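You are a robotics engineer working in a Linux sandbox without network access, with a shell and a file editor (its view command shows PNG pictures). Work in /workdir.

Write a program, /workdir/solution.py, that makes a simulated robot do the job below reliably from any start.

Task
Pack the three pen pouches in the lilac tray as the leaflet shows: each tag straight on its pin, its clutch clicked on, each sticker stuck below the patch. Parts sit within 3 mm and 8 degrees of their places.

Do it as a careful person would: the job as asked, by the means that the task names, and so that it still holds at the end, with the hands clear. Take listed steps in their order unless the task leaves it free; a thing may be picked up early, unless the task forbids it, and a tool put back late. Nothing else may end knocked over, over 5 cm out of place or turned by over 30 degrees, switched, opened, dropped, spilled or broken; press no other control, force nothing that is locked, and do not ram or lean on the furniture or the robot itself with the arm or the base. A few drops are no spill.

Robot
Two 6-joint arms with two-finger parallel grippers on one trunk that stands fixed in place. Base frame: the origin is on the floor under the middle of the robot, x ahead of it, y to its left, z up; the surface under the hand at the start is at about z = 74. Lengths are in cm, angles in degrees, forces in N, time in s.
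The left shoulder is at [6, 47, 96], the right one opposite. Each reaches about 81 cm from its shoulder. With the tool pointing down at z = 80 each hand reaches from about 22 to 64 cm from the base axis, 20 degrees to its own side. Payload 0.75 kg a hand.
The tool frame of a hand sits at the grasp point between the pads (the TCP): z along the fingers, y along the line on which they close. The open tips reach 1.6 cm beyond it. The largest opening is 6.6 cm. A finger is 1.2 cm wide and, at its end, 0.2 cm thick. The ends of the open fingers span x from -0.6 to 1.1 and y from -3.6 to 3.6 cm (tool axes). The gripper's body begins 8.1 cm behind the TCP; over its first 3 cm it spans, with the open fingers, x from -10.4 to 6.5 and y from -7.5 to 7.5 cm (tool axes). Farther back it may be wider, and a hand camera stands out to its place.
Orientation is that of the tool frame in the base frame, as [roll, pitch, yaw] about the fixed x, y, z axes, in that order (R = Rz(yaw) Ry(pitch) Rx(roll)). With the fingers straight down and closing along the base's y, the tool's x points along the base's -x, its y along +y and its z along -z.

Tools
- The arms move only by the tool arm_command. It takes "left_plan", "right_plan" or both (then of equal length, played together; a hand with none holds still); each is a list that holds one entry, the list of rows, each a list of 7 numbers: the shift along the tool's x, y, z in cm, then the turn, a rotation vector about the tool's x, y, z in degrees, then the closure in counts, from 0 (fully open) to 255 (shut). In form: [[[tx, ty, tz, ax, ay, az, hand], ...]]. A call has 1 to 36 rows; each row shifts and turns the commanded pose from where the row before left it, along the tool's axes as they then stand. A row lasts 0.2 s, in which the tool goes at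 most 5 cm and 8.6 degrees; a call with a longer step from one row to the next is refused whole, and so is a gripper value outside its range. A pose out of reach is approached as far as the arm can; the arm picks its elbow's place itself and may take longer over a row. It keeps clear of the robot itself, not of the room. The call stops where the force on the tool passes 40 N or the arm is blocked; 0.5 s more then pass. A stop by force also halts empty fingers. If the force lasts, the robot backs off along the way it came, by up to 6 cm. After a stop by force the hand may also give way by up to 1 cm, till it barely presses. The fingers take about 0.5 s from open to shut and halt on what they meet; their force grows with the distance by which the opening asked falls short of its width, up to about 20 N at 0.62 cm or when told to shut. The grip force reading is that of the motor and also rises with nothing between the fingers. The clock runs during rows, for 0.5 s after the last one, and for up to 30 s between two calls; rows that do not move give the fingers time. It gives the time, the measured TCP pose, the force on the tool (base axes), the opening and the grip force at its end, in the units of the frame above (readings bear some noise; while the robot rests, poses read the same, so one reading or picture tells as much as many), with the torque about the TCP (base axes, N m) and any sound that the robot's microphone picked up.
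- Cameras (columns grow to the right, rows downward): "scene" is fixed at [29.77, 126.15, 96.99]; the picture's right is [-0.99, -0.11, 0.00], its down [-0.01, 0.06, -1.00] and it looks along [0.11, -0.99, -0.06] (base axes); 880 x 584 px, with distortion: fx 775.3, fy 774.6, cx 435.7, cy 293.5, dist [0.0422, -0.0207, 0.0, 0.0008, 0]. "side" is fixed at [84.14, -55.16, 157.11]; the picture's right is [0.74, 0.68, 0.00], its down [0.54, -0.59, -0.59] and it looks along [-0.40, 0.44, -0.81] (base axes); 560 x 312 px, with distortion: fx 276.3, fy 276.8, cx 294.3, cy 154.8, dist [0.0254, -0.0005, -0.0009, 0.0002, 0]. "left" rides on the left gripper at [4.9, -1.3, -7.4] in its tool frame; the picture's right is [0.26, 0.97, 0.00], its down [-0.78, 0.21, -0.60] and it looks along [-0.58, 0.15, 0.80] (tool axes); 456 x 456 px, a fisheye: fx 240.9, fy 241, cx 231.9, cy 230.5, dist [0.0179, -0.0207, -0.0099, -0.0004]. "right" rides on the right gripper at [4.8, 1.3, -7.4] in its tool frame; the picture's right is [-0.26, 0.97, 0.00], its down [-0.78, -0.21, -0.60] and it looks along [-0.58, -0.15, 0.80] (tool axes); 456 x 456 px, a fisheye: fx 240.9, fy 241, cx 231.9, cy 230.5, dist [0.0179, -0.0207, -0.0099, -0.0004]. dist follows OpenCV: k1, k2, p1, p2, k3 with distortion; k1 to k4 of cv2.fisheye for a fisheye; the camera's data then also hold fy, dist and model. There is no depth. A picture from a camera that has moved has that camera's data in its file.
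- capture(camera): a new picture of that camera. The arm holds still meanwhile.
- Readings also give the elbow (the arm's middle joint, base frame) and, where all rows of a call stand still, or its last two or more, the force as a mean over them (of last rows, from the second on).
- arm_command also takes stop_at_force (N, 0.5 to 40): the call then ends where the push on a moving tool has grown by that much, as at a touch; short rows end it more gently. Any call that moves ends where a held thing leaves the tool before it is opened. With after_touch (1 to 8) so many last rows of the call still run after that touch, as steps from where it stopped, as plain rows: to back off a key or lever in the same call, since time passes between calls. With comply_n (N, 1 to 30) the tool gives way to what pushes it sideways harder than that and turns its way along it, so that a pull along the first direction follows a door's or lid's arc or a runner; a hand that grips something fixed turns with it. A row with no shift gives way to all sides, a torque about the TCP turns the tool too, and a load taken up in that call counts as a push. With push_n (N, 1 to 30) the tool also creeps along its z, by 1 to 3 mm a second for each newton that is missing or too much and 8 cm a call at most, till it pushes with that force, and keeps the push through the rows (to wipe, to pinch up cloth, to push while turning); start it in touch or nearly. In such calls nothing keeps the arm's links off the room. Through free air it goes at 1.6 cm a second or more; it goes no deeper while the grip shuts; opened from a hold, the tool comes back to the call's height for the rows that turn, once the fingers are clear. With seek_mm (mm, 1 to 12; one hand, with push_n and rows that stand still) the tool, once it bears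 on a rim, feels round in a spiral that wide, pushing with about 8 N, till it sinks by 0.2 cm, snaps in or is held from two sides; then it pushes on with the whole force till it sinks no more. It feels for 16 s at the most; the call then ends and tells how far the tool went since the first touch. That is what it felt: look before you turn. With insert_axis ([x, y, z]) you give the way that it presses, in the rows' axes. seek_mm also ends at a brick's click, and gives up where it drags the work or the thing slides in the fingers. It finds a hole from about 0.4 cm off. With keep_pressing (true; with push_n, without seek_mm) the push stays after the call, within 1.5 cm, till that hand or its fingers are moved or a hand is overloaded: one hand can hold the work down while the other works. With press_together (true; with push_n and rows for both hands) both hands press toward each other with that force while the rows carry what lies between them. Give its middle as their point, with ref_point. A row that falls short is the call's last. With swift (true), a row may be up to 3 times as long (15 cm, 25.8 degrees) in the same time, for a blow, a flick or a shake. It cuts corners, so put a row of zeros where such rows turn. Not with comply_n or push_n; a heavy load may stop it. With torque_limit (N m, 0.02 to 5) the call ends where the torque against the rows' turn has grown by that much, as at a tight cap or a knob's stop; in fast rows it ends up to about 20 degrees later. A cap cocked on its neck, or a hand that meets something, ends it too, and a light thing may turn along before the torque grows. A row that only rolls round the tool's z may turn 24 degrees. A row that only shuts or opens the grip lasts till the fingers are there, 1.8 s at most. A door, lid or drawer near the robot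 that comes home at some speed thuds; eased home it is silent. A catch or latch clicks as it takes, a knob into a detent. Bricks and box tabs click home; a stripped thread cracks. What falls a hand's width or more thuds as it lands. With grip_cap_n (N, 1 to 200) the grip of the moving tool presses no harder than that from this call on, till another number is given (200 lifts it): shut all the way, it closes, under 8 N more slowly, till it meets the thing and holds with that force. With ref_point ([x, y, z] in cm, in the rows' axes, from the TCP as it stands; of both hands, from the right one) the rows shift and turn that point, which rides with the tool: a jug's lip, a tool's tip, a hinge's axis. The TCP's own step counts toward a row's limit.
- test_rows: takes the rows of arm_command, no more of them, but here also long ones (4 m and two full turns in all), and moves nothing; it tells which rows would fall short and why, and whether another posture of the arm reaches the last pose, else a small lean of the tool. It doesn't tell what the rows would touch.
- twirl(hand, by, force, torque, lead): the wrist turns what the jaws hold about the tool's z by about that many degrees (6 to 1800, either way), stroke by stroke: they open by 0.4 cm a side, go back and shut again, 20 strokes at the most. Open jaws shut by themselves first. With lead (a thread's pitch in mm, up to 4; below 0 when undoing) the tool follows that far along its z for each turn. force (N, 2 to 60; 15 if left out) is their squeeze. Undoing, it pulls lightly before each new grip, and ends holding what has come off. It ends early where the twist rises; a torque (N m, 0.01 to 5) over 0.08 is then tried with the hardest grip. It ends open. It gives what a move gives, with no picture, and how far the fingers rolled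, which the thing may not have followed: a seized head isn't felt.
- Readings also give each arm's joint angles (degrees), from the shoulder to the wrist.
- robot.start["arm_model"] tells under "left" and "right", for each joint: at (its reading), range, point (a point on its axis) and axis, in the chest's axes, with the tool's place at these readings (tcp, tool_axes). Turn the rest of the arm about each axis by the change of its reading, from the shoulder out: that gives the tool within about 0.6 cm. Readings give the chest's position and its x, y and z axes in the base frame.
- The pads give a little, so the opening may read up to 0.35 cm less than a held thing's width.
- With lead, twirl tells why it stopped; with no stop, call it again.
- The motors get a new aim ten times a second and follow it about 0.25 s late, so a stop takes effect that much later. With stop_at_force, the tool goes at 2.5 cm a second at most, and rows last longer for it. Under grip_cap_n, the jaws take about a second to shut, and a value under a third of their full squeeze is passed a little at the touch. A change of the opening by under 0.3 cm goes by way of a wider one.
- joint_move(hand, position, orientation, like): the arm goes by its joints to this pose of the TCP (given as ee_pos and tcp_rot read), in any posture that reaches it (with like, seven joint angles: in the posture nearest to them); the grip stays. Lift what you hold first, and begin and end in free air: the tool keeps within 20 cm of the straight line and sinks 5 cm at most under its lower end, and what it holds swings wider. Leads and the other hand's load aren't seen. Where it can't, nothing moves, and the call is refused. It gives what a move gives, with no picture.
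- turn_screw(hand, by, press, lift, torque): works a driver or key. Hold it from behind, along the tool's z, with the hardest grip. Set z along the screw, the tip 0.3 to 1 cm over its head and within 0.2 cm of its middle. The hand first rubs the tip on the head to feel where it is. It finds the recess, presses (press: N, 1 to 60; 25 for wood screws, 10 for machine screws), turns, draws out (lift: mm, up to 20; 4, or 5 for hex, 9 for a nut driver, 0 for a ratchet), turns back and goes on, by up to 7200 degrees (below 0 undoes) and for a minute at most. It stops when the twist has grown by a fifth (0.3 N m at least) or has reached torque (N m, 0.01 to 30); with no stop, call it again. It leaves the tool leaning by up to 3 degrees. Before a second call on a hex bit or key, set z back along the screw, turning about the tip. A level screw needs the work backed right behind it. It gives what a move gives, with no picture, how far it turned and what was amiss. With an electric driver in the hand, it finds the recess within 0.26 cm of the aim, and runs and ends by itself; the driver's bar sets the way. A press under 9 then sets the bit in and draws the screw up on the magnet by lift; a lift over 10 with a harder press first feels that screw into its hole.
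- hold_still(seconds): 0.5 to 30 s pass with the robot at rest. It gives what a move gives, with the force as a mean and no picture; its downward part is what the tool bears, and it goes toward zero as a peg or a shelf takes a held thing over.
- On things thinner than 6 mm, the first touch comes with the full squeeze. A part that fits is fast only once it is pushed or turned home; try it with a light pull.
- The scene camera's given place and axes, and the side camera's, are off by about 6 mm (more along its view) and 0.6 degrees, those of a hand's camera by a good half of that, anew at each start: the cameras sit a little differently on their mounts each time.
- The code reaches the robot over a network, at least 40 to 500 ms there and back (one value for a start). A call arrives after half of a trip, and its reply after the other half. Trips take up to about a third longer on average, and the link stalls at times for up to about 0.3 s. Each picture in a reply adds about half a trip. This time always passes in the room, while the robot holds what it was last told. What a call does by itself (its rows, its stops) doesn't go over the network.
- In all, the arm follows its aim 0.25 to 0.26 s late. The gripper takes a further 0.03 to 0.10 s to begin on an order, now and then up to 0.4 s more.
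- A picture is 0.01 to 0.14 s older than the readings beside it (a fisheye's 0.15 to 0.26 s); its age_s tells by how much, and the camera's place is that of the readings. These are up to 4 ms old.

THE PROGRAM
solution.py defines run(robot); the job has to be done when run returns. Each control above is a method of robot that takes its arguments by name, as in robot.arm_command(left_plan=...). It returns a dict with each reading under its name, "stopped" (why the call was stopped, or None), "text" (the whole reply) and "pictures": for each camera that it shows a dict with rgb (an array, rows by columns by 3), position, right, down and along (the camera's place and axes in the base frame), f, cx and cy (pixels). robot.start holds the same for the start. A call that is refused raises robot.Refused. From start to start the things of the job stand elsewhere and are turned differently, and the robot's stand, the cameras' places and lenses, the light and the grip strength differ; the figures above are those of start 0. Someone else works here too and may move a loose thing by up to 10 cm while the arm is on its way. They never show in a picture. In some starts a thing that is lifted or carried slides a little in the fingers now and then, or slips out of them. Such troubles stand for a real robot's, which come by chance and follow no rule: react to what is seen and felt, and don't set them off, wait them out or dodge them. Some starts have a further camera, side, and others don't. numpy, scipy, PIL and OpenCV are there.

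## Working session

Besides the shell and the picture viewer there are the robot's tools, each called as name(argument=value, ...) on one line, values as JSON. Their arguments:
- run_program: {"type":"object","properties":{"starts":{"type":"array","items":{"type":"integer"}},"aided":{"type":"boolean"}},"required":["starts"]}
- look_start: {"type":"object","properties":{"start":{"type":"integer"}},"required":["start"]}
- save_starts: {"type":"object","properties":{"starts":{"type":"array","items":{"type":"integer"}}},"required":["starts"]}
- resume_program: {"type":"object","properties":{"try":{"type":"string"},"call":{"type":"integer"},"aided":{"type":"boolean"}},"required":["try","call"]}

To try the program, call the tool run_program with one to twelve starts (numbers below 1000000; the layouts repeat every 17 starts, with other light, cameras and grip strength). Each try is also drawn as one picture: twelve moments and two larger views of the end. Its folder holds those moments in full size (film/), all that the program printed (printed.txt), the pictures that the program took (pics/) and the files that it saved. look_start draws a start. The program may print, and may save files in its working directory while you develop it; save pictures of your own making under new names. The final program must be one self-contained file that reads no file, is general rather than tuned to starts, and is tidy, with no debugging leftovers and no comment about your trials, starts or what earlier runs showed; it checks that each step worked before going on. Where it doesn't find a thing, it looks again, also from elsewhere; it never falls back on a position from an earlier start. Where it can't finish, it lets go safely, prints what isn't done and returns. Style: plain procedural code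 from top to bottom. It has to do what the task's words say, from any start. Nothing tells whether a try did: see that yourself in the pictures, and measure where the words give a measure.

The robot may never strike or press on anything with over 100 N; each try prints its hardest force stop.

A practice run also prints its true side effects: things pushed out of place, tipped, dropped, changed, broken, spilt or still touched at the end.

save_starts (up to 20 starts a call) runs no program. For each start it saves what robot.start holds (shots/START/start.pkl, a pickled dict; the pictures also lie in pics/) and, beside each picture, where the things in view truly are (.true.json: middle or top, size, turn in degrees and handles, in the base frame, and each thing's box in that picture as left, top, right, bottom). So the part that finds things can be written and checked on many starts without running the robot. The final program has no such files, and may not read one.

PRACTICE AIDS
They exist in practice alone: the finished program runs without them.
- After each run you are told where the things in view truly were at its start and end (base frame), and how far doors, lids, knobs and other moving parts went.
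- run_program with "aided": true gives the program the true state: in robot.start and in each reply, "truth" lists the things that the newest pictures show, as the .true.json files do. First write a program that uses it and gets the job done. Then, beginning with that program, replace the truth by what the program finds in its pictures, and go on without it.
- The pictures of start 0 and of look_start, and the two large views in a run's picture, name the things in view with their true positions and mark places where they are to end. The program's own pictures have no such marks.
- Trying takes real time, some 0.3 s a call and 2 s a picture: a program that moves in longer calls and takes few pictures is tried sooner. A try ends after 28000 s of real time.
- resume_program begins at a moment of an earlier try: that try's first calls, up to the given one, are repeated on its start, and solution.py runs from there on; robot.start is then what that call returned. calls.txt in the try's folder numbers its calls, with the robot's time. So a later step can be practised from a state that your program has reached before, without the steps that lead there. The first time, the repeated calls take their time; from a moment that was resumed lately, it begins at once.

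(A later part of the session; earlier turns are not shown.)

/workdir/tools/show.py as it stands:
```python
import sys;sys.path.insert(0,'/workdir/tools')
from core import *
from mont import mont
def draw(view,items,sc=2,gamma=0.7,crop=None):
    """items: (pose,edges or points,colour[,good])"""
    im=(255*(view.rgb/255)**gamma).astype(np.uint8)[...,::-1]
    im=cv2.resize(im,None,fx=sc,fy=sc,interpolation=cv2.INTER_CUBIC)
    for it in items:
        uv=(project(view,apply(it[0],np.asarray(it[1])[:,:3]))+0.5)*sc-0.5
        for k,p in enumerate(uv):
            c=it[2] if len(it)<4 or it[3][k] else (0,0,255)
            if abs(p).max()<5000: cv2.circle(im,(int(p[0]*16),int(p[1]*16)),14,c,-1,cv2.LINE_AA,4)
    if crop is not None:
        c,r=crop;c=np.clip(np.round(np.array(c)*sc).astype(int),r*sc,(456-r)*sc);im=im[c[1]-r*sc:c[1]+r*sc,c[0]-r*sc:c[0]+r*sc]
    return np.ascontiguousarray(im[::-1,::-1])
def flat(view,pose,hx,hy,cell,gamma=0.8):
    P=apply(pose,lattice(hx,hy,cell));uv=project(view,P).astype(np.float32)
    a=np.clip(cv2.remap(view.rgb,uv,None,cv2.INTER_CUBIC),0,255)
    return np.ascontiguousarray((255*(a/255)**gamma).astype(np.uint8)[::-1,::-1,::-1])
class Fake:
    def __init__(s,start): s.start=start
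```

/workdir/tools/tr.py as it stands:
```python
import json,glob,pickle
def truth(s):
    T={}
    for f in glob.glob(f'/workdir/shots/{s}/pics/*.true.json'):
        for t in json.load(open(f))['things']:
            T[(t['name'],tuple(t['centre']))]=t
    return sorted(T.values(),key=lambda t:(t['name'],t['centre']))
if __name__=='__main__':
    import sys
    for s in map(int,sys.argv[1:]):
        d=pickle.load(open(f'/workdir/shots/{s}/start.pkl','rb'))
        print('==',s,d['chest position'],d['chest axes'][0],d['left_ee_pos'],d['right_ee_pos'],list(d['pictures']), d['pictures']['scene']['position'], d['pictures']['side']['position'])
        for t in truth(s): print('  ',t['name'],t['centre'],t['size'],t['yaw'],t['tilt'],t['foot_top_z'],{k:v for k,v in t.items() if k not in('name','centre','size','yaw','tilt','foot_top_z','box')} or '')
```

```bash
cd /workdir && cat src/85_handle.py; cat tools/wrap.py
```

```text
# ---------------------------------------------------------------- picking and placing

PATCH_MARKS = oblong(PATCH_AT, 0, 0, 2.1, 2.1, 0.1)[::6]
# Where the clutch is aimed, try after try, from where the pin seems to be: along and across the camera's view.
PIN_SEARCH = 0.09 * np.array([(0, 0, 0), (-1, 0, 0), (1, 0, 0), (-2, 0, 0), (2, 0, 0), (0, 1, 0), (0, -1, 0),
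                              (-1, 1, 0), (1, -1, 0), (-1, -1, 0), (1, 1, 0), (0, 0, 0)])


def holds(arm, kind):
    return kind.width[0] < arm.opening < kind.width[1]


def finger_room(job, thing, tip):
    """How far fingers that hold a thing at this pose stay from all else; below nought they would touch first."""
    return clearance(blocks_of(job, others(job, thing)), apply(tip, finger_points(thing.kind.width[0] + 0.4)))


def find_again(job, move):
    """Look at a thing from close above its grip; True if it lies as planned."""
    arm, thing, kind = move.arm, move.thing, move.thing.kind
    for lift in (3, 6.5):
        travel(job, arm, viewpoint(job, arm, move.start @ move.grip, apply(thing.pose, kind.hull), lift))
        view = look(arm)
        pose = kind.see(job, view, thing.pose)
        if pose is not None:
            break
    else:
        forget(job, thing, thing.pose[:3, 3])
        note_things(job, view)
        return False
    planned, colour = move.start, thing.colour
    thing.pose, thing.distance = settled(pose), 0
    thing.colour = colour_of(view, pose) if kind is POUCH else None
    move.start = min(variants(kind, thing.pose), key=lambda each: np.linalg.norm(turn_between(planned, each)))
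    return (thing.colour == colour and np.linalg.norm((move.start - planned)[:3, 3]) < 1.5
            and np.linalg.norm(turn_between(planned, move.start)) < 14 * DEG)


def pick(job, move):
    """Take a thing up; the answer is its pose in the fingertips' frame, or None."""
    arm, thing, kind = move.arm, move.thing, move.thing.kind
    if arm.closure != closure_for(kind.opening):
        set_fingers(arm, kind.opening)
    if not find_again(job, move):
        return None
    tip = move.start @ move.grip
    travel(job, arm, raised(tip, 2.6))
    if home_in(arm, tip[:3, 3] + (0, 0, 1.0), tolerance=0.2 if kind is POUCH else 0.13):
        if finger_room(job, thing, tip) < 0.03 and kind is not CLUTCH:
            sink_to(arm, tip[2, 3] - 0.3, push=1.5, step=0.2)
        else:
            sink_to(arm, tip[2, 3] + 0.03, step=0.5)
        if place_of(arm)[2] < tip[2, 3] + 0.3:
            for squeeze in (7, 20)[kind is not TAG:]:
                set_fingers(arm, 0, squeeze)
    held = frame(apply(inverse(tip_pose(arm)), tip[:3, 3]) * (1, 0, 1)) @ inverse(move.grip)
    if arm.closure == 255 and holds(arm, kind) and rise(arm, 2.5) and holds(arm, kind):
        job.things = others(job, thing)
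        return held
    thing.failures += 1
    let_go(arm, kind)
    return None


def let_go(arm, kind):
    arm.load = []
    set_fingers(arm, kind.opening)
    rise(arm, 2.5)


def see_held(job, view, kind, held):
    """A held thing's pose in the fingertips' frame, as the picture shows it; a small turn is taken for noise."""
    tip = view.pose @ view.tips
    if kind is CLUTCH:
        fit = fit_clutch(view, tip @ held, [0.3, 0.3, 0.08, 0.02, 0.02, 0])
        pose = fit.pose if fit.share > 0.5 else None
    else:
        pose = kind.see(job, view, tip @ held)
    if pose is None:
        return held
    seen = inverse(tip) @ pose
    if np.linalg.norm(turn_between(held, seen)) > 4 * DEG:
        return seen
    return shifted(held, apply(seen, kind.lead) - apply(held, kind.lead))


def lies_true(job, move, held, goal):
    """Whether a new picture shows the held thing level and right over its goal."""
    kind, view = move.thing.kind, look(move.arm)
    pose = inverse(goal) @ view.pose @ view.tips @ see_held(job, view, kind, held)
    return np.hypot(*(apply(pose, kind.lead) - kind.lead)[:2]) < 0.2 and tilt_of(pose) < 12 * DEG and abs(yaw_of(pose)) < 6 * DEG


def click_on(arm, foot, seat):
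    """Feel a clutch onto the pin's tip and push it home; True once it has clicked."""
    arm.heard = ""
    sink_to(arm, seat[2] + 1.0, foot, push=2.5, step=0.3)
    sink_to(arm, seat[2] + 0.35, foot, push=2.5, step=0.2)
    for _ in range(10 if place_of(arm, foot)[2] < seat[2] + 0.55 else 0):
        if "snap" in arm.heard or arm.force[2] > arm.drag + 9:
            break
        slide(arm, (0, 0, -0.25))
    return "snap" in arm.heard


def lower(job, move, held, goal, attempt):
    """Bring a held thing down onto its goal; True once it is there."""
    arm, thing, kind = move.arm, move.thing, move.thing.kind
    lead, target = apply(held, kind.lead), apply(goal, kind.lead)
    if kind is CLUTCH and move.colour:
        target += about_z(yaw_of(camera_pose(arm)[:, [2]])) @ PIN_SEARCH[attempt]
    if not home_in(arm, target + (0, 0, kind.hover), lead, kind.tolerance if move.colour else 0.12):
        return False
    if kind is CLUTCH and move.colour:
        return click_on(arm, lead, target)
    rest = target[2] + max(0, -finger_room(job, thing, goal @ inverse(held)))
    sink_to(arm, rest + (0.3 if kind is STICKER else 0), lead, push=3, step=0.4)
    if move.colour and kind is not POUCH and not lies_true(job, move, held, goal):
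        return False
    if kind is STICKER:
        sink_to(arm, rest - 0.3, lead, push=4, step=0.2)
    return place_of(arm, lead)[2] < rest + 0.4


def deliver(job, move, held):
    """Carry a held thing to the move's end and set it down; True if it got there."""
    arm, thing, kind, goal = move.arm, move.thing, move.thing.kind, move.end
    pouch = placed(job, POUCH, move.colour) if move.colour and kind is not POUCH else None
    marks = apply(pouch.pose, PATCH_MARKS) if pouch else apply(goal, lattice(3, 3, 3)).reshape(-1, 3)
    tip, unseen = goal @ move.grip, 0
    for attempt in range(len(PIN_SEARCH) if pouch and kind is CLUTCH else 4):
        arm.load = [apply(held, kind.hull)]
        travel(job, arm, viewpoint(job, arm, tip, marks, kind.hover + 1.2 + 2 * unseen))
        if not holds(arm, kind):
            return False
        view = look(arm)
        held = see_held(job, view, kind, held)
        mask_out(view, apply(view.pose @ view.tips @ held, kind.hull))
        moved = sight_pouch(view, pouch) if pouch else sight_tray(job, view) if kind is POUCH and is_over_tray(job, goal) else np.eye(4)
        if moved is None and pouch and unseen:
            moved = sight_tray(job, view)
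        if moved is None and unseen < 2:
            unseen += 1
            continue
        goal = goal if moved is None else moved @ goal
        turned = goal @ inverse(held)
        tip = turned if np.isfinite(strain(arm, turned)) and body_clearance(job, blocks_of(job, job.things), turned) > 0.3 else goal @ move.grip
        thing.pose = goal
        travel(job, arm, raised(tip, kind.hover + 1.7))
        if holds(arm, kind) and lower(job, move, held, goal, attempt):
            return True
        if not holds(arm, kind):
            return False
        rise(arm, 2)
    return False


def is_over_tray(job, pose):
    return (np.abs(apply(inverse(job.tray), pose[:3, 3])[:2]) < TRAY_HALF).all()


def press_down(job, arm, sticker):
    """Press a sticker's middle with the shut fingertips."""
    set_fingers(arm, 0)
    corner = finger_corners(0)[0, 0] * (1, 0, 1)
    corner = corner[np.argmin((corner @ arm.meant.T)[:, 2])] * (abs(arm.meant[2, 0]) > 0.05)
    if home_in(arm, sticker.pose[:3, 3] + (0, 0, 0.8), corner, 0.35):
        sink_to(arm, sticker.pose[2, 3] - 0.8, corner, push=5, step=0.35)
    rise(arm, 2.5)
    set_fingers(arm, STICKER.opening)


def carry_out(job, move):
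    """Pick a thing up and put it where the move ends, or else back where it lay."""
    arm, thing, kind = move.arm, move.thing, move.thing.kind
    held = pick(job, move)
    if held is None:
        return
    done = deliver(job, move, held)
    if not done and holds(arm, kind):
        thing.failures += 1
        move = altered(move, end=move.start, rest=move.start, colour=None)
        done = deliver(job, move, held)
    lost_at = place_of(arm)
    let_go(arm, kind)
    if not done:
        return forget(job, thing, lost_at)
    thing.pose = thing.pose @ inverse(move.end) @ move.rest
    job.things.append(thing)
    if move.colour and kind is CLUTCH:
        thing.home = move.colour
    elif move.colour:
        if kind is STICKER:
            press_down(job, arm, thing)
        check(job, thing, move.colour, arm)


# ---------------------------------------------------------------- checking

def check(job, thing, colour, arm=None):
    """Look whether a thing is in its place, from near where an arm stands and then from elsewhere."""
    kind, pouch = thing.kind, placed(job, POUCH, colour)
    marks = np.vstack([apply(thing.pose, kind.hull), apply((pouch or thing).pose, PATCH_MARKS)])
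    for swing in (None, 0, 30, -30)[arm is None:]:
        if swing is None:
            travel(job, arm, viewpoint(job, arm, frame(place_of(arm), arm.meant), marks, 0.5))
        view = look(arm) if swing is None else look_at(job, marks.mean(axis=0), 5, swing)
        base = sight_tray(job, view) if kind is POUCH else sight_pouch(view, pouch)
        pose = kind.see(job, view, thing.pose)
        if pose is not None and (base is not None or kind is POUCH):
            break
    if pose is None:
        return forget(job, thing, thing.pose[:3, 3])
    thing.pose = settled(pose)
    miss = inverse(goal_of(job, kind, colour)) @ pose
    straight = tilt_of(miss) < 8 * DEG and (kind is CLUTCH or abs(yaw_of(miss)) < 7 * DEG)
    thing.home = colour if straight and np.hypot(*miss[:2, 3]) < 0.29 and abs(miss[2, 3]) < 0.4 else None


def do_step(job, kind):
    """Put all things of one kind in their places."""
    searches = 0
    for _ in range(20):
        if not open_places(job, kind):
            break
        move = next_move(job, kind) if searches or all_known(job, kind) else None
        if move:
            carry_out(job, move)
        elif searches < 4:
            searches += 1
            if all_known(job, kind):
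                job.things = [thing for thing in job.things if thing.home or thing.kind is not kind]
            search(job, [kind])
        else:
            break


def run(robot):
    job = new_job(robot)
    if find_tray(job) and all(calibrate(job, arm) for arm in job.arms.values()):
        job.hint = np.array([0, 25, 0])
        search(job, KINDS)
        note_rails(job)
        for kind in KINDS:
            do_step(job, kind)
    park(job, job.working)
    for kind, colour in product(KINDS, POCKETS):
        if not placed(job, kind, colour):
            print(f"Not done: the {colour} pouch" + ("" if kind is POUCH else f"'s {kind.name}") + " isn't in its place.")
"""Development wrapper: logs what core does, and saves the job so that a try can be resumed."""
from dev import *
import io,time,traceback,os
class Abort(Exception): pass
class W: limit=900;forgets=4;robot=None;log=[];states={};replies={};job=None;lines=[];C=None;truth=None
class Robot:
    def __init__(s,r,n): s.r=r;s.n=n;s.start=r.start;s.Refused=r.Refused
    def __getattr__(s,name):
        f=getattr(s.r,name)
        def g(**k):
            if s.n>=W.limit or W.forgets<=0: raise Abort
            s.n+=1;r=f(**k)
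            if name=='capture': W.truth=truth(r) if 'truth' in r else None
            else:
                W.replies[s.n]={k:v for k,v in r.items() if k not in('pictures','truth','text')};W.replies[s.n]['who']=[f.name for f in traceback.extract_stack()[-7:-2]]
                h='left' if 'left_plan' in k else 'right';W.replies[s.n]['hand']=h
                if W.job:
                    a=copy.copy(W.job.arms[h]);take_readings(a,r);W.replies[s.n]['tip']=np.round(place_of(a),2)
                if r['stopped'] or r.get('heard'): say('  !!',(r['stopped'] or '')[:75],r.get('heard'),W.replies[s.n]['who'][-3:])
            return r
        return g
def say(*a):
    W.lines.append(f'{W.robot.n} '+' '.join(str(x) for x in a))
class P(pickle.Pickler):
    def persistent_id(s,o):
        if o is W.robot: return 'robot'
        for k in KINDS:
            if o is k: return k.name
        if isinstance(o,SimpleNamespace) and hasattr(o,'grey'): return ('view',{k:v for k,v in vars(o).items() if k in('focal','centre','dist')})
class U(pickle.Unpickler):
    def persistent_load(s,p):
        if p=='robot': return W.robot
        if p[0]=='view':
            v=SimpleNamespace(**p[1]);v.rgb=np.zeros((456,456,3));v.clear=np.zeros((456,456));return unstrip(v)
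        return {k.name:k for k in KINDS}[p]
def dumps(o): b=io.BytesIO();P(b).dump(o);return b.getvalue()
def loads(b): return U(io.BytesIO(b)).load()
def hand(T): return f"y{np.arctan2(-T[0,1],T[1,1])/DEG:.0f}p{np.arctan2(-T[2,0],-T[2,2])/DEG:.0f}"
def pose(T): return None if T is None else f"({T[0,3]:.2f},{T[1,3]:.2f},{T[2,3]:.2f} y{yaw_of(T)/DEG:.0f} t{tilt_of(T)/DEG:.0f})"
def true_of(kind,T):
    if not W.truth or T is None or W.C is None: return ''
    c=[t for t in W.truth if kind.name in t['name'] and 'leaflet' not in t['name']]
    if not c: return ''
    t=min(c,key=lambda t:np.linalg.norm(t['centre']-W.C-T[:3,3]));x=t['centre']-W.C
    return f"T({x[0]:.1f},{x[1]:.1f},{x[2]:.1f} y{wrapped((t['yaw']+90)*DEG)/DEG:.0f} t{t['tilt']})"
def hook(name,after=None,before=None):
    f=getattr(core,name,None)
    if f is None: return
    def g(*a,**k):
        x=before(*a,**k) if before else None
        r=f(*a,**k)
        if after: after(r,x,*a,**k)
        return r
    setattr(core,name,g)
def on_look(v,x,arm):
    names=[f.name for f in traceback.extract_stack()[:-2] if f.name not in('g','look_at')]
    if W.C is None and W.truth:
        t=[t for t in W.truth if 'tray' in t['name']]
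        if t: W.C=np.array([*t[0]['centre'][:2],76.5])
    W.log.append((names[-1],strip(v),dict(call=W.robot.n,truth=W.truth,C=W.C,job=dumps(SimpleNamespace(tray=W.job.tray,rails=W.job.rails,things=W.job.things,arms=None)))))
def keep(job,kind): W.states[W.robot.n]=dumps((job,kind,W.C))
def install():
    hook('new_job',lambda r,x,robot:setattr(W,'job',r))
    hook('look',on_look)
    hook('calibrate',lambda r,x,job,arm:say('cal',arm.hand,len(arm.sightings),np.round(arm.errors[:9]/DEG,1),arm.fingers_seen))
    hook('search',lambda r,x,job,kinds:say('search',' '.join(f"{t.colour or t.kind.name[0]}({t.pose[0,3]:.0f},{t.pose[1,3]:.0f})" for t in job.things if t.kind in kinds)))
    hook('next_move',lambda m,x,job,kind:say('MOVE',kind.name,*((m.arm.hand,f'{m.cost:.0f}',pose(m.start),hand(m.start@m.grip),'>',m.colour or pose(m.end),hand(m.end@m.grip)) if m else ('none',))),keep)
    hook('find_again',lambda r,x,job,m:say(' seen',f'v{len(W.log)-1}',r,pose(m.thing.pose),true_of(m.thing.kind,m.thing.pose)))
    hook('pick',lambda r,x,job,m:say(' picked',pose(None if r is None else m.grip@r),m.arm.opening))
    hook('see_held',lambda r,x,job,v,kind,held,*a,**k:say(' held',f'v{len(W.log)-1}','UNSEEN' if r is held else pose(inverse(held)@r),pose(v.pose@v.tips@r),true_of(kind,v.pose@v.tips@r)))
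    hook('sight_pouch',lambda r,x,v,p:say(' patch',r is not None and pose(p.pose)))
    hook('sight_tray',lambda r,x,job,v:say(' tray',r is not None and pose(job.tray)))
    hook('home_in',lambda r,x,arm,goal,point=ORIGIN,*a,**k:say(' home',r,np.round(place_of(arm,point)-goal,2),f'{W.robot.n-x}c drag {arm.drag:.1f}'),lambda *a,**k:W.robot.n)
    hook('lower',lambda r,x,job,m,held,goal,*a:say(' lowered',r,np.round(place_of(m.arm,apply(held,m.thing.kind.lead))-apply(goal,m.thing.kind.lead),2),m.arm.force))
    hook('check',lambda r,x,job,t,c,*a:say(' CHECK',f'v{len(W.log)-1}',t.kind.name,c,t.home==c,pose(inverse(goal_of(job,t.kind,c))@t.pose),true_of(t.kind,t.pose)))
    hook('forget',lambda r,x,job,t,p:(say(' FORGET',t.kind.name),setattr(W,'forgets',W.forgets-1)))
def main(robot,resume=None,kinds=None,then=None,limit=900):
    """resume: {start's chest/arm signature is not needed}: (run, call)"""
    W.limit=limit;t0=time.time();W.robot=Robot(robot,resume[1] if resume else 0);install()
    try:
        if resume:
            job,kind,W.C=loads(pickle.load(open(f'/workdir/runs/{resume[0]}/states.pkl','rb'))[resume[1]]);W.job=job
            for a in job.arms.values(): a.heard=''
            if then: then(job)
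            else:
                for k in kinds or KINDS[KINDS.index(kind):]: core.do_step(job,k)
        else: core.run(W.robot)
    except Abort: say('ABORT');print('aborted')
    except BaseException: say(traceback.format_exc());print(traceback.format_exc()[-900:])
    finally:
        pickle.dump(W.log,open('log.pkl','wb'));pickle.dump(W.states,open('states.pkl','wb'));pickle.dump(W.replies,open('replies.pkl','wb'))
        open('trace.txt','w').write('\n'.join(W.lines)+'\n')
        print('calls',W.robot.n,'views',len(W.log),'real',round(time.time()-t0),'cpu',round(time.process_time()),'home',sum(1 for t in W.job.things if t.home))
```

```bash
cd /workdir && cat solution.py; cat tools/rr.py; cat tools/ed.py; cat tools/brief.py; ls runs | tail -8; cat runs/043_start19/printed.txt | head -40
```

```text
import sys; sys.path.insert(0,'/workdir/tools')
import wrap
from wrap import *
def exp(job):
    arm=job.arms['right'];tag=sorted(things_of(job,TAG),key=lambda t:t.pose[0,3])[0];spot=level((-8,-26.3,-1.5))
    for n,(s,cap,pitch,push) in enumerate(((0,20,10,0),(-.3,20,0,2),(-.3,20,15,2),(-.3,20,30,2),(-.3,9,30,1.5),(0,20,30,4),(-.3,20,40,4),(0,9,15,1.5),(-.3,20,20,4),(0,20,35,2))):
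        set_fingers(arm,6.6)
        grip=level((0,0,-.05),51.3*DEG)@frame((s*(pitch>0),0,0))@edge_grip(.05 if push else .5,0,pitch*DEG)
        travel(job,arm,raised(tag.pose@grip,3.5));v=look(arm);T=see_tag(job,v,tag.pose)
        if T is None: print('lost');return
        tag.pose=settled(T);tip=tag.pose@grip
        travel(job,arm,raised(tip,2.6));home_in(arm,tip[:3,3]+(0,0,.9),tolerance=0.1)
        if push: sink_to(arm,tip[2,3]-0.5,push=push,step=.25)
        else: sink_to(arm,tip[2,3]+0.1,step=.5)
        F=arm.force[2]-arm.drag;off=apply(inverse(tip),place_of(arm));roll=np.arcsin(tip_pose(arm)[2,1])/DEG
        play(arm,[],255,still=7,grip_cap_n=cap);held=inverse(tip_pose(arm))@tag.pose
        print(W.robot.n,'s',s,'cap',cap,'p',pitch,'push',push,f'F {F:.1f} roll {roll:.1f} z {place_of(arm)[2]-tip[2,3]:.2f}','open',arm.opening,'off',off)
        if arm.opening>5.4:
          rise(arm,2);out=[]
          for k in range(2):
            v=look(arm);T=see_tag(job,v,v.pose@v.tips@held)
            if T is None or arm.opening<5.4: out.append(f'unseen {arm.opening}');break
            new=inverse(v.pose@v.tips)@T;out.append(f"o{arm.opening} {S(inverse(held)@new).round(1)}");held=new
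            if k==0: go(arm,shifted(tip,(0,0,5)),shifted(spot@grip,(4,0,5)),raised(spot@grip,2.6))
          print('   ',*out)
          if arm.opening>5.4: home_in(arm,spot[:3,3]+(0,0,.9),held[:3,3],0.4);sink_to(arm,spot[2,3]+0.1,held[:3,3],step=.4,push=2);tag.pose=spot
        set_fingers(arm,6.6);rise(arm,2.5)
def run(robot): wrap.main(robot,resume=('037_start19',61),then=exp)
import pickle,sys,numpy as np
R=pickle.load(open(f'runs/{sys.argv[1]}/replies.pkl','rb'))
for k in range(int(sys.argv[2]),int(sys.argv[3])+1):
    if k in R:
        r=R[k];h=r['hand'];print(k,h[0],'/'.join(n for n in r['who'][-3:-1] if n!='g'),r[h+'_opening'],*r.get('tip',r[h+'_ee_pos']),'F',*np.round(r.get(h+'_mean force',r[h+'_wrist_force']),1),r.get('heard') or '',(r['stopped'] or '')[:60])
import glob
def rep(a,b,n=1):
    hits=[f for f in glob.glob('/workdir/src/*.py') if a in open(f).read()]
    assert len(hits)==1,(len(hits),a[:70])
    s=open(hits[0]).read();assert s.count(a)==n,(s.count(a),a[:70]);open(hits[0],'w').write(s.replace(a,b))
def func(name,new):
    import re
    for f in glob.glob('/workdir/src/*.py'):
        s=open(f).read();m=re.search(r'^def '+name+r'\(.*?(?=^\S|\Z)',s,re.S|re.M)
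        if m:
            old=m.group(0);tail=old[len(old.rstrip('\n')):]
            open(f,'w').write(s[:m.start()]+(new.strip('\n')+tail if new.strip() else '')+s[m.end():]);return
    raise KeyError(name)
"""One line for each move of a run."""
import sys,re
for run in sys.argv[1:]:
    print('==',run);cur=''
    for l in open(f'/workdir/runs/{run}/trace.txt'):
        w=l.split()
        if len(w)<2: continue
        if w[1]=='MOVE':
            print(cur);cur=f"{w[0]} {w[2]} "+(w[3][0]+' '+re.sub(r'\.\d+','',w[5])+') '+w[8]+'>'+(w[10] if w[10][0]!='(' else 'stage')+' '+w[-1] if w[3]!='none' else 'none')
        elif w[1]=='seen' and w[3]=='False': cur+=' SEEN-NO'
        elif w[1]=='picked' and w[2]=='None': cur+=' PICK-NO '+w[3]
        elif w[1]=='held':
            if w[3]=='UNSEEN': cur+=' unseen'
            else:
                x=[float(a) for a in re.findall(r'-?\d+\.?\d*',' '.join(w[3:6]))]
                if max(map(abs,x[:3]))>0.3 or abs(x[3])>3 or x[4]>3: cur+=f' shift({x[0]:.1f},{x[1]:.1f},{x[2]:.1f} y{x[3]:.0f} t{x[4]:.0f})'
        elif w[1] in('patch','tray') and w[2]=='False': cur+=f' no-{w[1]}'
        elif w[1]=='home' and w[2]=='False': cur+=' home-no'
        elif w[1]=='lowered' and w[2]=='False': cur+=' x'
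        elif w[1]=='CHECK': cur+=' '+('ok' if w[5]=='True' else 'BAD')+' '.join(w[6:9]).replace('0.','.')
        elif w[1]=='!!': cur+=' !'+('left-tool' if 'left the tool' in l else 'FORCE' if 'force' in l else 'BLOCKED' if 'blocked' in l else '')+''.join(s for s in('snap','thud','pop') if s in l)+'@'+w[0]
        elif w[1]=='FORGET': cur+=' FORGET'
        elif w[1]=='search': cur+=f' [search {w[0]}: {len(w)-2}]'
        elif w[1] in('ABORT','Traceback','NOTE'): cur+=' '+' '.join(w[1:])[:80]
    print(cur)
037_start19
038_start19
039_start19
040_start19
041_start19
041_start23
042_start19
043_start19
71 s 0 cap 20 p 10 push 0 F 0.0 roll 0.1 z -0.07 open 6.01 off [ 0.06 -0.04  0.04]
    o5.85 [-0.   0.   0.  -0.5  0.1  0.6] o5.83 [-0.  -0.   0.  -1.   1.9  0.1]
96 s -0.3 cap 20 p 0 push 2 F 2.5 roll 0.3 z 0.03 open 5.8 off [-0.02 -0.01 -0.03]
    o5.8 [ 0.2 -0.1  0.  -0.6 -0.4  0.1] o5.8 [-0. -0. -0.  0. -0.  0.]
123 s -0.3 cap 20 p 15 push 2 F 2.9 roll 0.3 z 0.06 open 5.81 off [-0.02 -0.1  -0.05]
    o5.81 [ 0.3 -0.1  0.  -0.7 -0.4  0.3] o5.81 [-0.  -0.   0.  -0.   0.1  0. ]
151 s -0.3 cap 20 p 30 push 2 F 3.7 roll 0.2 z 0.29 open 3.24 off [-0.   -0.07 -0.18]
167 s -0.3 cap 9 p 30 push 1.5 F 3.6 roll 0.2 z 0.03 open 5.84 off [-0.02 -0.07 -0.05]
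    o5.84 [ 0.3 -0.1 -0.  -0.5 -0.4  0.1] o5.85 [-0.  -0.   0.   0.3  0.   0.1]
192 s 0 cap 20 p 30 push 4 F 4.4 roll 0.4 z 0.03 open 5.8 off [-0.02 -0.04 -0.07]
    o5.8 [ 0.3 -0.2 -0.  -0.4 -0.2  0.3] o5.8 [0.  0.  0.  0.1 0.  0. ]
216 s -0.3 cap 20 p 40 push 4 F 5.3 roll 0.4 z 0.04 open 5.82 off [-0.06  0.03 -0.01]
    o5.82 [ 0.2  0.  -0.  -0.5 -0.2  0.9] o5.84 [-0.  -0.  -0.  -0.  -0.2  0.4]
239 s 0 cap 9 p 15 push 1.5 F 6.1 roll 0.1 z 0.05 open 5.9 off [ 0.1   0.06 -0.07]
    o5.9 [ 0.2 -0.1  0.1  0.1  0.3  0.3] o5.9 [-0. -0.  0. -0. -0. -0.]
266 s -0.3 cap 20 p 20 push 4 F 5.2 roll -0.0 z 0.02 open 5.82 off [ 0.13  0.   -0.05]
    o5.82 [ 0.3  0.   0.   0.6  0.8 -1. ] o5.82 [-0.  -0.   0.   0.1  0.1  0.1]
291 s 0 cap 20 p 35 push 2 F 4.8 roll 0.3 z 0.08 open 5.81 off [-0.05 -0.1  -0.02]
    o5.81 [ 0.3  0.   0.   0.1 -0.1 -0.1] o5.81 [ 0.   0.   0.   0.1 -0.   0. ]
calls 302 views 0 real 323 cpu 5 home 0
```

```bash
cd /workdir && python3 tools/rr.py 043_start19 140 175; python3 tools/rr.py 043_start19 228 245; cat runs/043_start19/trace.txt | head -30; ls runs/043_start19 runs/043_start19/film
```

```text
140 r travel/go 6.61 -7.99 -26.41 1.35 F 0.2 0.1 4.4  
141 r exp/home_in 6.61 -8.38 -25.94 -0.5 F 0.6 0.8 3.9  
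142 r exp/home_in 6.61 -8.38 -26.34 -0.46 F -2.1 -0.1 4.4  
143 r exp/home_in 6.61 -8.37 -26.41 -0.43 F -2.9 -0.6 4.4  
144 r exp/home_in 6.61 -8.35 -26.43 -0.6 F -5.9 -1.8 5.1  
145 r exp/home_in 6.61 -8.3 -26.39 -0.24 F -4.6 -1.6 4.9  
146 r exp/sink_to 6.61 -8.28 -26.39 -0.56 F -5.0 -1.4 5.0  
147 r exp/sink_to 6.61 -8.28 -26.4 -0.75 F -4.5 -1.4 4.7  
148 r exp/sink_to 6.61 -8.28 -26.4 -0.97 F -4.6 -1.6 5.0  
149 r exp/sink_to 6.6 -8.3 -26.41 -1.28 F -6.1 -1.7 5.6  
150 r exp/sink_to 6.57 -8.19 -26.43 -1.27 F -6.2 -2.3 8.7  
151 r run/main 3.24 -7.8 -26.64 -1.15 F -6.6 -3.2 7.5  stopped in row 4 (right hand): the held thing left the tool;
152 r main/exp 6.59 -7.79 -26.64 -1.15 F -0.6 -0.1 0.5  
153 r rise/go 6.59 -7.55 -26.51 2.12 F 0.2 0.5 -6.4  
154 r main/exp 6.59 -7.51 -26.49 2.17 F 0.4 0.5 -6.2  
155 r travel/go 6.59 -8.34 -26.3 1.57 F 0.8 0.3 4.3  
157 r travel/go 6.59 -7.92 -26.23 1.34 F 1.7 0.3 3.8  
158 r exp/home_in 6.59 -8.28 -26.02 -0.33 F 0.4 0.4 3.9  
159 r exp/home_in 6.59 -8.22 -26.34 -0.47 F -5.7 -1.6 4.9  
160 r exp/home_in 6.59 -8.14 -26.4 -0.39 F -5.6 -1.6 5.1  
161 r exp/home_in 6.59 -7.99 -26.31 -0.27 F -5.8 -1.7 5.0  
162 r exp/sink_to 6.59 -7.97 -26.33 -0.57 F -5.7 -2.1 5.3  
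163 r exp/sink_to 6.59 -7.94 -26.32 -0.72 F -4.8 -2.0 5.3  
164 r exp/sink_to 6.59 -7.92 -26.3 -0.9 F -4.8 -1.7 5.3  
165 r exp/sink_to 6.59 -7.96 -26.33 -1.19 F -4.9 -2.1 5.3  
166 r exp/sink_to 6.58 -7.88 -26.31 -1.27 F -7.3 -3.3 8.6  
167 r run/main 5.84 -7.6 -26.35 -1.3 F -5.4 -2.8 5.6  
168 r rise/go 5.84 -7.74 -26.3 0.88 F 3.8 2.2 -6.7  
170 r exp/go 5.85 -7.63 -26.13 1.4 F 8.8 3.0 -4.8  
172 r exp/home_in 5.85 -7.97 -25.58 0.57 F -1.4 0.1 4.5  
173 r home_in/sink_to 5.85 -7.92 -25.66 -0.05 F -0.6 0.8 3.8  
174 r home_in/sink_to 5.85 -7.98 -25.74 -0.43 F -0.9 -0.2 4.0  
175 r exp/home_in 5.85 -7.82 -26.03 -0.17 F -0.4 0.5 4.2  
228 r main/exp 6.62 -8.09 -26.28 1.78 F 4.8 2.0 -7.3  
229 r travel/go 6.62 -7.97 -26.03 1.7 F 1.7 0.4 3.6  
231 r travel/go 6.62 -8.08 -25.95 1.07 F -0.8 -0.5 3.4  
232 r exp/home_in 6.62 -8.2 -25.72 -0.34 F 1.0 1.4 3.4  
233 r exp/home_in 6.62 -8.16 -25.99 -0.47 F 0.7 2.0 4.2  
234 r exp/sink_to 6.62 -8.21 -26.06 -0.8 F -1.8 -0.1 3.4  
235 r exp/sink_to 6.62 -8.16 -26.05 -1.01 F -1.0 0.7 3.9  
236 r exp/sink_to 6.62 -8.19 -26.06 -1.23 F -1.0 0.3 3.8  
237 r exp/sink_to 6.61 -8.19 -26.06 -1.43 F -1.8 -0.0 5.6  
238 r exp/sink_to 6.56 -8.17 -26.08 -1.44 F -3.6 -1.0 10.2  
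239 r run/main 5.9 -7.93 -26.24 -1.43 F -3.4 -2.4 10.2  
240 r rise/go 5.9 -7.86 -26.25 0.74 F -0.8 -0.1 -6.4  
242 r exp/go 5.9 -7.71 -25.98 1.07 F 9.4 3.7 -4.7  
244 r exp/home_in 5.9 -7.66 -25.53 0.72 F 1.0 1.3 3.7  
245 r home_in/sink_to 5.9 -7.68 -25.55 0.12 F 1.1 1.5 4.1  
151   !! stopped in row 4 (right hand): the held thing left the tool; the commanded  None ['run', 'main', 'exp']
runs/043_start19:
calls.txt
film
film.png
log.pkl
pics
printed.txt
replies.pkl
solution.py
states.pkl
trace.txt

runs/043_start19/film:
00_159s.png
01_177s.png
02_211s.png
03_237s.png
04_267s.png
05_297s.png
06_352s.png
07_393s.png
08_436s.png
09_485s.png
10_569s.png
11_623s.png
```

```bash
cd /workdir && nproc; python3 tools/tr.py 0 | head -30; cat tools/t25.py; cat tools/lg.py; cat tools/dev.py | head -60
```

```text
2
== 0 [0.01, -0.0, 95.99] [1.0, 0.0, 0.0] [33.36, 11.73, 101.57] [26.87, -10.71, 107.3] ['scene', 'right', 'left', 'side'] [ 29.77 126.15  96.99] [ 84.14 -55.16 157.11]
   black pen pouch [42.1, 14.0, 77.0] [5.2, 16.5, 4.2] -88.0 0 [74.9, 79.0] 
   blue pen pouch [42.5, 5.5, 77.0] [5.2, 16.5, 4.2] -91.0 0 [74.9, 79.0] 
   domed sticker [35.9, -46.1, 76.3] [3.4, 3.4, 0.3] -90.0 0 [76.1, 76.4] 
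   domed sticker [42.5, -46.1, 76.3] [3.4, 3.4, 0.3] -90.0 0 [76.1, 76.4] 
   domed sticker [49.1, -46.1, 76.3] [3.4, 3.4, 0.3] -90.0 0 [76.1, 76.4] 
   green work board [42.5, -12.5, 75.0] [78.0, 24.0, 2.1] -90.0 0 [74.0, 76.1] 
   lilac packing tray [43.3, -12.5, 75.7] [24.6, 19.6, 1.6] -90.0 0 [74.9, 76.5] 
   pin clutch [31.9, -47.5, 75.5] [1.5, 1.5, 1.3] 128.0 0 [74.9, 76.2] 
   pin clutch [45.8, -39.8, 75.5] [1.5, 1.5, 1.3] 151.0 0 [74.9, 76.2] 
   pin clutch [59.0, -52.7, 74.6] [1.5, 1.5, 1.3] -105.0 0 [74.0, 75.3] 
   red pen pouch [47.0, 30.0, 76.1] [5.2, 16.5, 4.2] -83.0 0 [74.0, 78.1] 
   small hang tag [35.9, -31.5, 76.2] [4.8, 5.4, 0.1] -87.0 0 [76.1, 76.2] 
   small hang tag [42.5, -31.5, 76.2] [4.8, 5.4, 0.1] -94.0 0 [76.1, 76.2] 
   small hang tag [49.1, -31.5, 76.2] [4.8, 5.4, 0.1] -88.0 0 [76.1, 76.2] 
# offline planner test over all layouts, using truth
from dev import *; from show import Fake; from tr import truth as tru
import time
def setup(s):
    d=pickle.load(open(f'/workdir/shots/{s}/start.pkl','rb'));T=tru(s)
    job=new_job(Fake(d));C=np.array([*[t for t in T if 'tray' in t['name']][0]['centre'][:2],76.5])
    for a in job.arms.values(): a.base=frame(-C)
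    def add(kind,pose,colour=None): job.things.append(SimpleNamespace(kind=kind,pose=pose,colour=colour,home=None,failures=0,distance=0))
    for t in T:
        c=np.array(t['centre'])-C
        if 'pouch' in t['name']: add(POUCH,level((c[0],c[1],t['foot_top_z'][1]-76.5-1),(t['yaw']+90)*DEG),t['name'].split()[0])
        if 'clutch' in t['name']: add(CLUTCH,clutch_pose(c,round(t['tilt']/90)*90*DEG,0.5))
    for x in(-7.4,-.8,5.8): add(TAG,level((x,-19,-.3)));add(STICKER,level((x,-33.6,-.1)))
    note_rails(job);return job
def desc(m):
    a,b=m.start@m.grip,m.end@m.grip
    f=lambda T:f"y{np.arctan2(-T[0,1],T[1,1])/DEG:.0f}p{np.arctan2(-T[2,0],-T[2,2])/DEG:.0f}"
    return f"{m.arm.hand[0]}{m.cost:.0f}:{f(a)}>{f(b)}"+(f"={m.colour[:3]}" if m.colour else f"@({m.end[0,3]:.0f},{m.end[1,3]:.0f})")
if __name__=='__main__':
  for s in map(int,sys.argv[1:]) if sys.argv[1:] else range(17):
    job=setup(s);t0=time.time();print('==',s)
    for kind in KINDS:
        out=[]
        for k in range(14):
            if not open_places(job,kind) or all(t.home for t in things_of(job,kind)): break
            m=next_move(job,kind)
            if not m: out.append('NONE');break
            out.append(desc(m));t=m.thing;t.pose=m.rest;t.home=m.colour
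        print('  ',kind.name[:3],' '.join(out),f'{time.time()-t0:.0f}s')
from show import *; from dev import *
import sys
run=sys.argv[1];sel=sys.argv[2] if len(sys.argv)>2 else 'all'
r=int(sys.argv[3]) if len(sys.argv)>3 else 228
L=pickle.load(open(f'runs/{run}/log.pkl','rb'));o=[];lab=[]
if sel=='all': idx=range(len(L))
elif ':' in sel: idx=range(len(L))[slice(*[int(x) if x else None for x in sel.split(':')])]
elif sel[0].isdigit(): idx=[int(x) for x in sel.split(',')]
else: idx=[k for k,l in enumerate(L) if any(l[0].startswith(n) for n in sel.split(','))]
for k in idx:
    n,v,p=L[k];v=unstrip(v);c=project(v,apply(v.pose@v.tips,(0,0,1))) if r<228 else (228,228)
    o.append(cv2.resize(draw(v,[],3,0.75,(c,r)),(400,400),interpolation=cv2.INTER_AREA));lab.append(f"{k} {n} {p.get('call','')}")
n=len(o);mont(o,'v/a.png',3 if n<=6 else 4 if n<=12 else 6,1 if n<=6 else .9 if n<=12 else .65,lab)
from core import *
import core,pickle,copy,sys
np.set_printoptions(precision=2,suppress=True,linewidth=200)
def strip(v):
    w=copy.copy(v);w.hand=v.arm.hand;w.tips=v.arm.tips.copy();w.mount=v.arm.mount.copy();w.arm=None;w.rgb=v.rgb.astype(np.uint8);w.grey=w.green=w.yellow=w.lens=None;w.clear=v.clear.astype(np.uint8);return w
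def unstrip(w):
    w.rgb=w.rgb.astype(np.float32);r,g,b=np.moveaxis(255*(w.rgb/255)**1.9,2,0).copy();w.grey=(r+g+b)/3;w.green=g;w.yellow=(r+g)/2-3*b;i,j=np.indices(g.shape);w.lens=np.float32(np.hypot(j-w.centre[0],i-w.centre[1])<1.02*w.focal[0]);w.lens[:3]=w.lens[-3:]=w.lens[:,:3]=w.lens[:,-3:]=0;w.clear=w.clear.astype(np.float32);return w
def save_arms(arms,path):
    pickle.dump({h:{k:v for k,v in vars(a).items() if k not in('robot','other','reply')} for h,a in arms.items()},open(path,'wb'))
def load_arms(robot,path):
    arms={h:SimpleNamespace(robot=robot,**d) for h,d in pickle.load(open(path,'rb')).items()}
    return arms
def truth(r,name=''):
    T=r['truth'];out={}
    if isinstance(T,dict): T=[t for v in T.values() for t in (v['things'] if isinstance(v,dict) else v)]
    for t in T:
        if name in t['name']: out[(t['name'],tuple(t['centre']))]=t
    return list(out.values())
C0=np.array([43.3,-12.5,76.5])
class Lab:
    def __init__(s,robot,path,c=C0):
        s.robot=robot;s.arms=load_arms(robot,path);s.log=[];s.c=np.array(c)
    def shot(s,a,name,*names,info=None):
        r=s.robot.capture(camera=a.hand);v=view_of(a,r['pictures'][a.hand]);T=[]
        for n in names:
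            for t in truth(r,n):
                T.append(t);print('   T',t['name'],np.array(t['centre'])-s.c,{k:t[k] for k in t if k not in('name','centre','box','size')})
        s.log.append((name,strip(v),dict(info=info,truth=truth(r) if 'truth' in r else None)));return v
    def say(s,a,name):
        T=tip_pose(a);r=a.reply
        extra=[l for l in r['text'].split('\n') if not l.startswith(('left','right','chest','time_s'))]
        print(name,'tip',T[:3,3],'lead',(a.aim-a.q)/DEG,'F',a.force,'open',a.opening,'ff',r[a.hand+'_finger_force'],r['stopped'],extra)
    def end(s):
        pickle.dump(s.log,open('log.pkl','wb'));save_arms(s.arms,'arms.pkl')
class Counted:
    def __init__(s,robot,count): s.r=robot;s.n=count;s.states={};s.replies={};s.arms=None;s.start=robot.start;s.Refused=robot.Refused;s.extra=lambda:None
    def keep(s):
        if s.arms: s.states[s.n]=pickle.dumps({h:{k:v for k,v in vars(a).items() if k not in('robot','other','reply')} for h,a in s.arms.items()})
    def __getattr__(s,name):
        f=getattr(s.r,name)
        def g(**k):
            s.keep();s.n+=1;r=f(**k);s.replies[s.n]={k:v for k,v in r.items() if k not in('pictures','truth')};return r
        return g
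class Lab2(Lab):
    def __init__(s,robot,run,call,c=C0):
        import os
        s.robot=Counted(robot,call);s.log=[];s.c=np.array(c);p=f'/workdir/runs/{run}/'
        D=pickle.loads(pickle.load(open(p+'states.pkl','rb'))[call]) if os.path.exists(p+'states.pkl') else pickle.load(open(p+'arms.pkl','rb'))
        s.arms={h:SimpleNamespace(robot=s.robot,**d) for h,d in D.items()};s.robot.arms=s.arms
        for a in s.arms.values():
            if not hasattr(a,'meant'): a.meant=tip_pose(a)[:3,:3]
    def shot(s,a,name,*names,info=None,near=None):
        r=s.robot.capture(camera=a.hand);v=view_of(a,r['pictures'][a.hand]);near=tip_pose(a)[:3,3] if near is None else near
        for n in names:
            T=[t for t in truth(r,n) if 'leaflet' not in t['name']]
            if not T: print('   T no',n);continue
            t=min(T,key=lambda t:np.linalg.norm(t['centre']-s.c-near));print('   T',n,np.array(t['centre'])-s.c,'yaw',t['yaw']+90,'tilt',t['tilt'],np.array(t['foot_top_z'])-76.5)
        s.log.append((name,strip(v),dict(info=info,truth=truth(r) if 'truth' in r else None)));return v
    def say(s,a,name):
        T=tip_pose(a);r=a.reply
```

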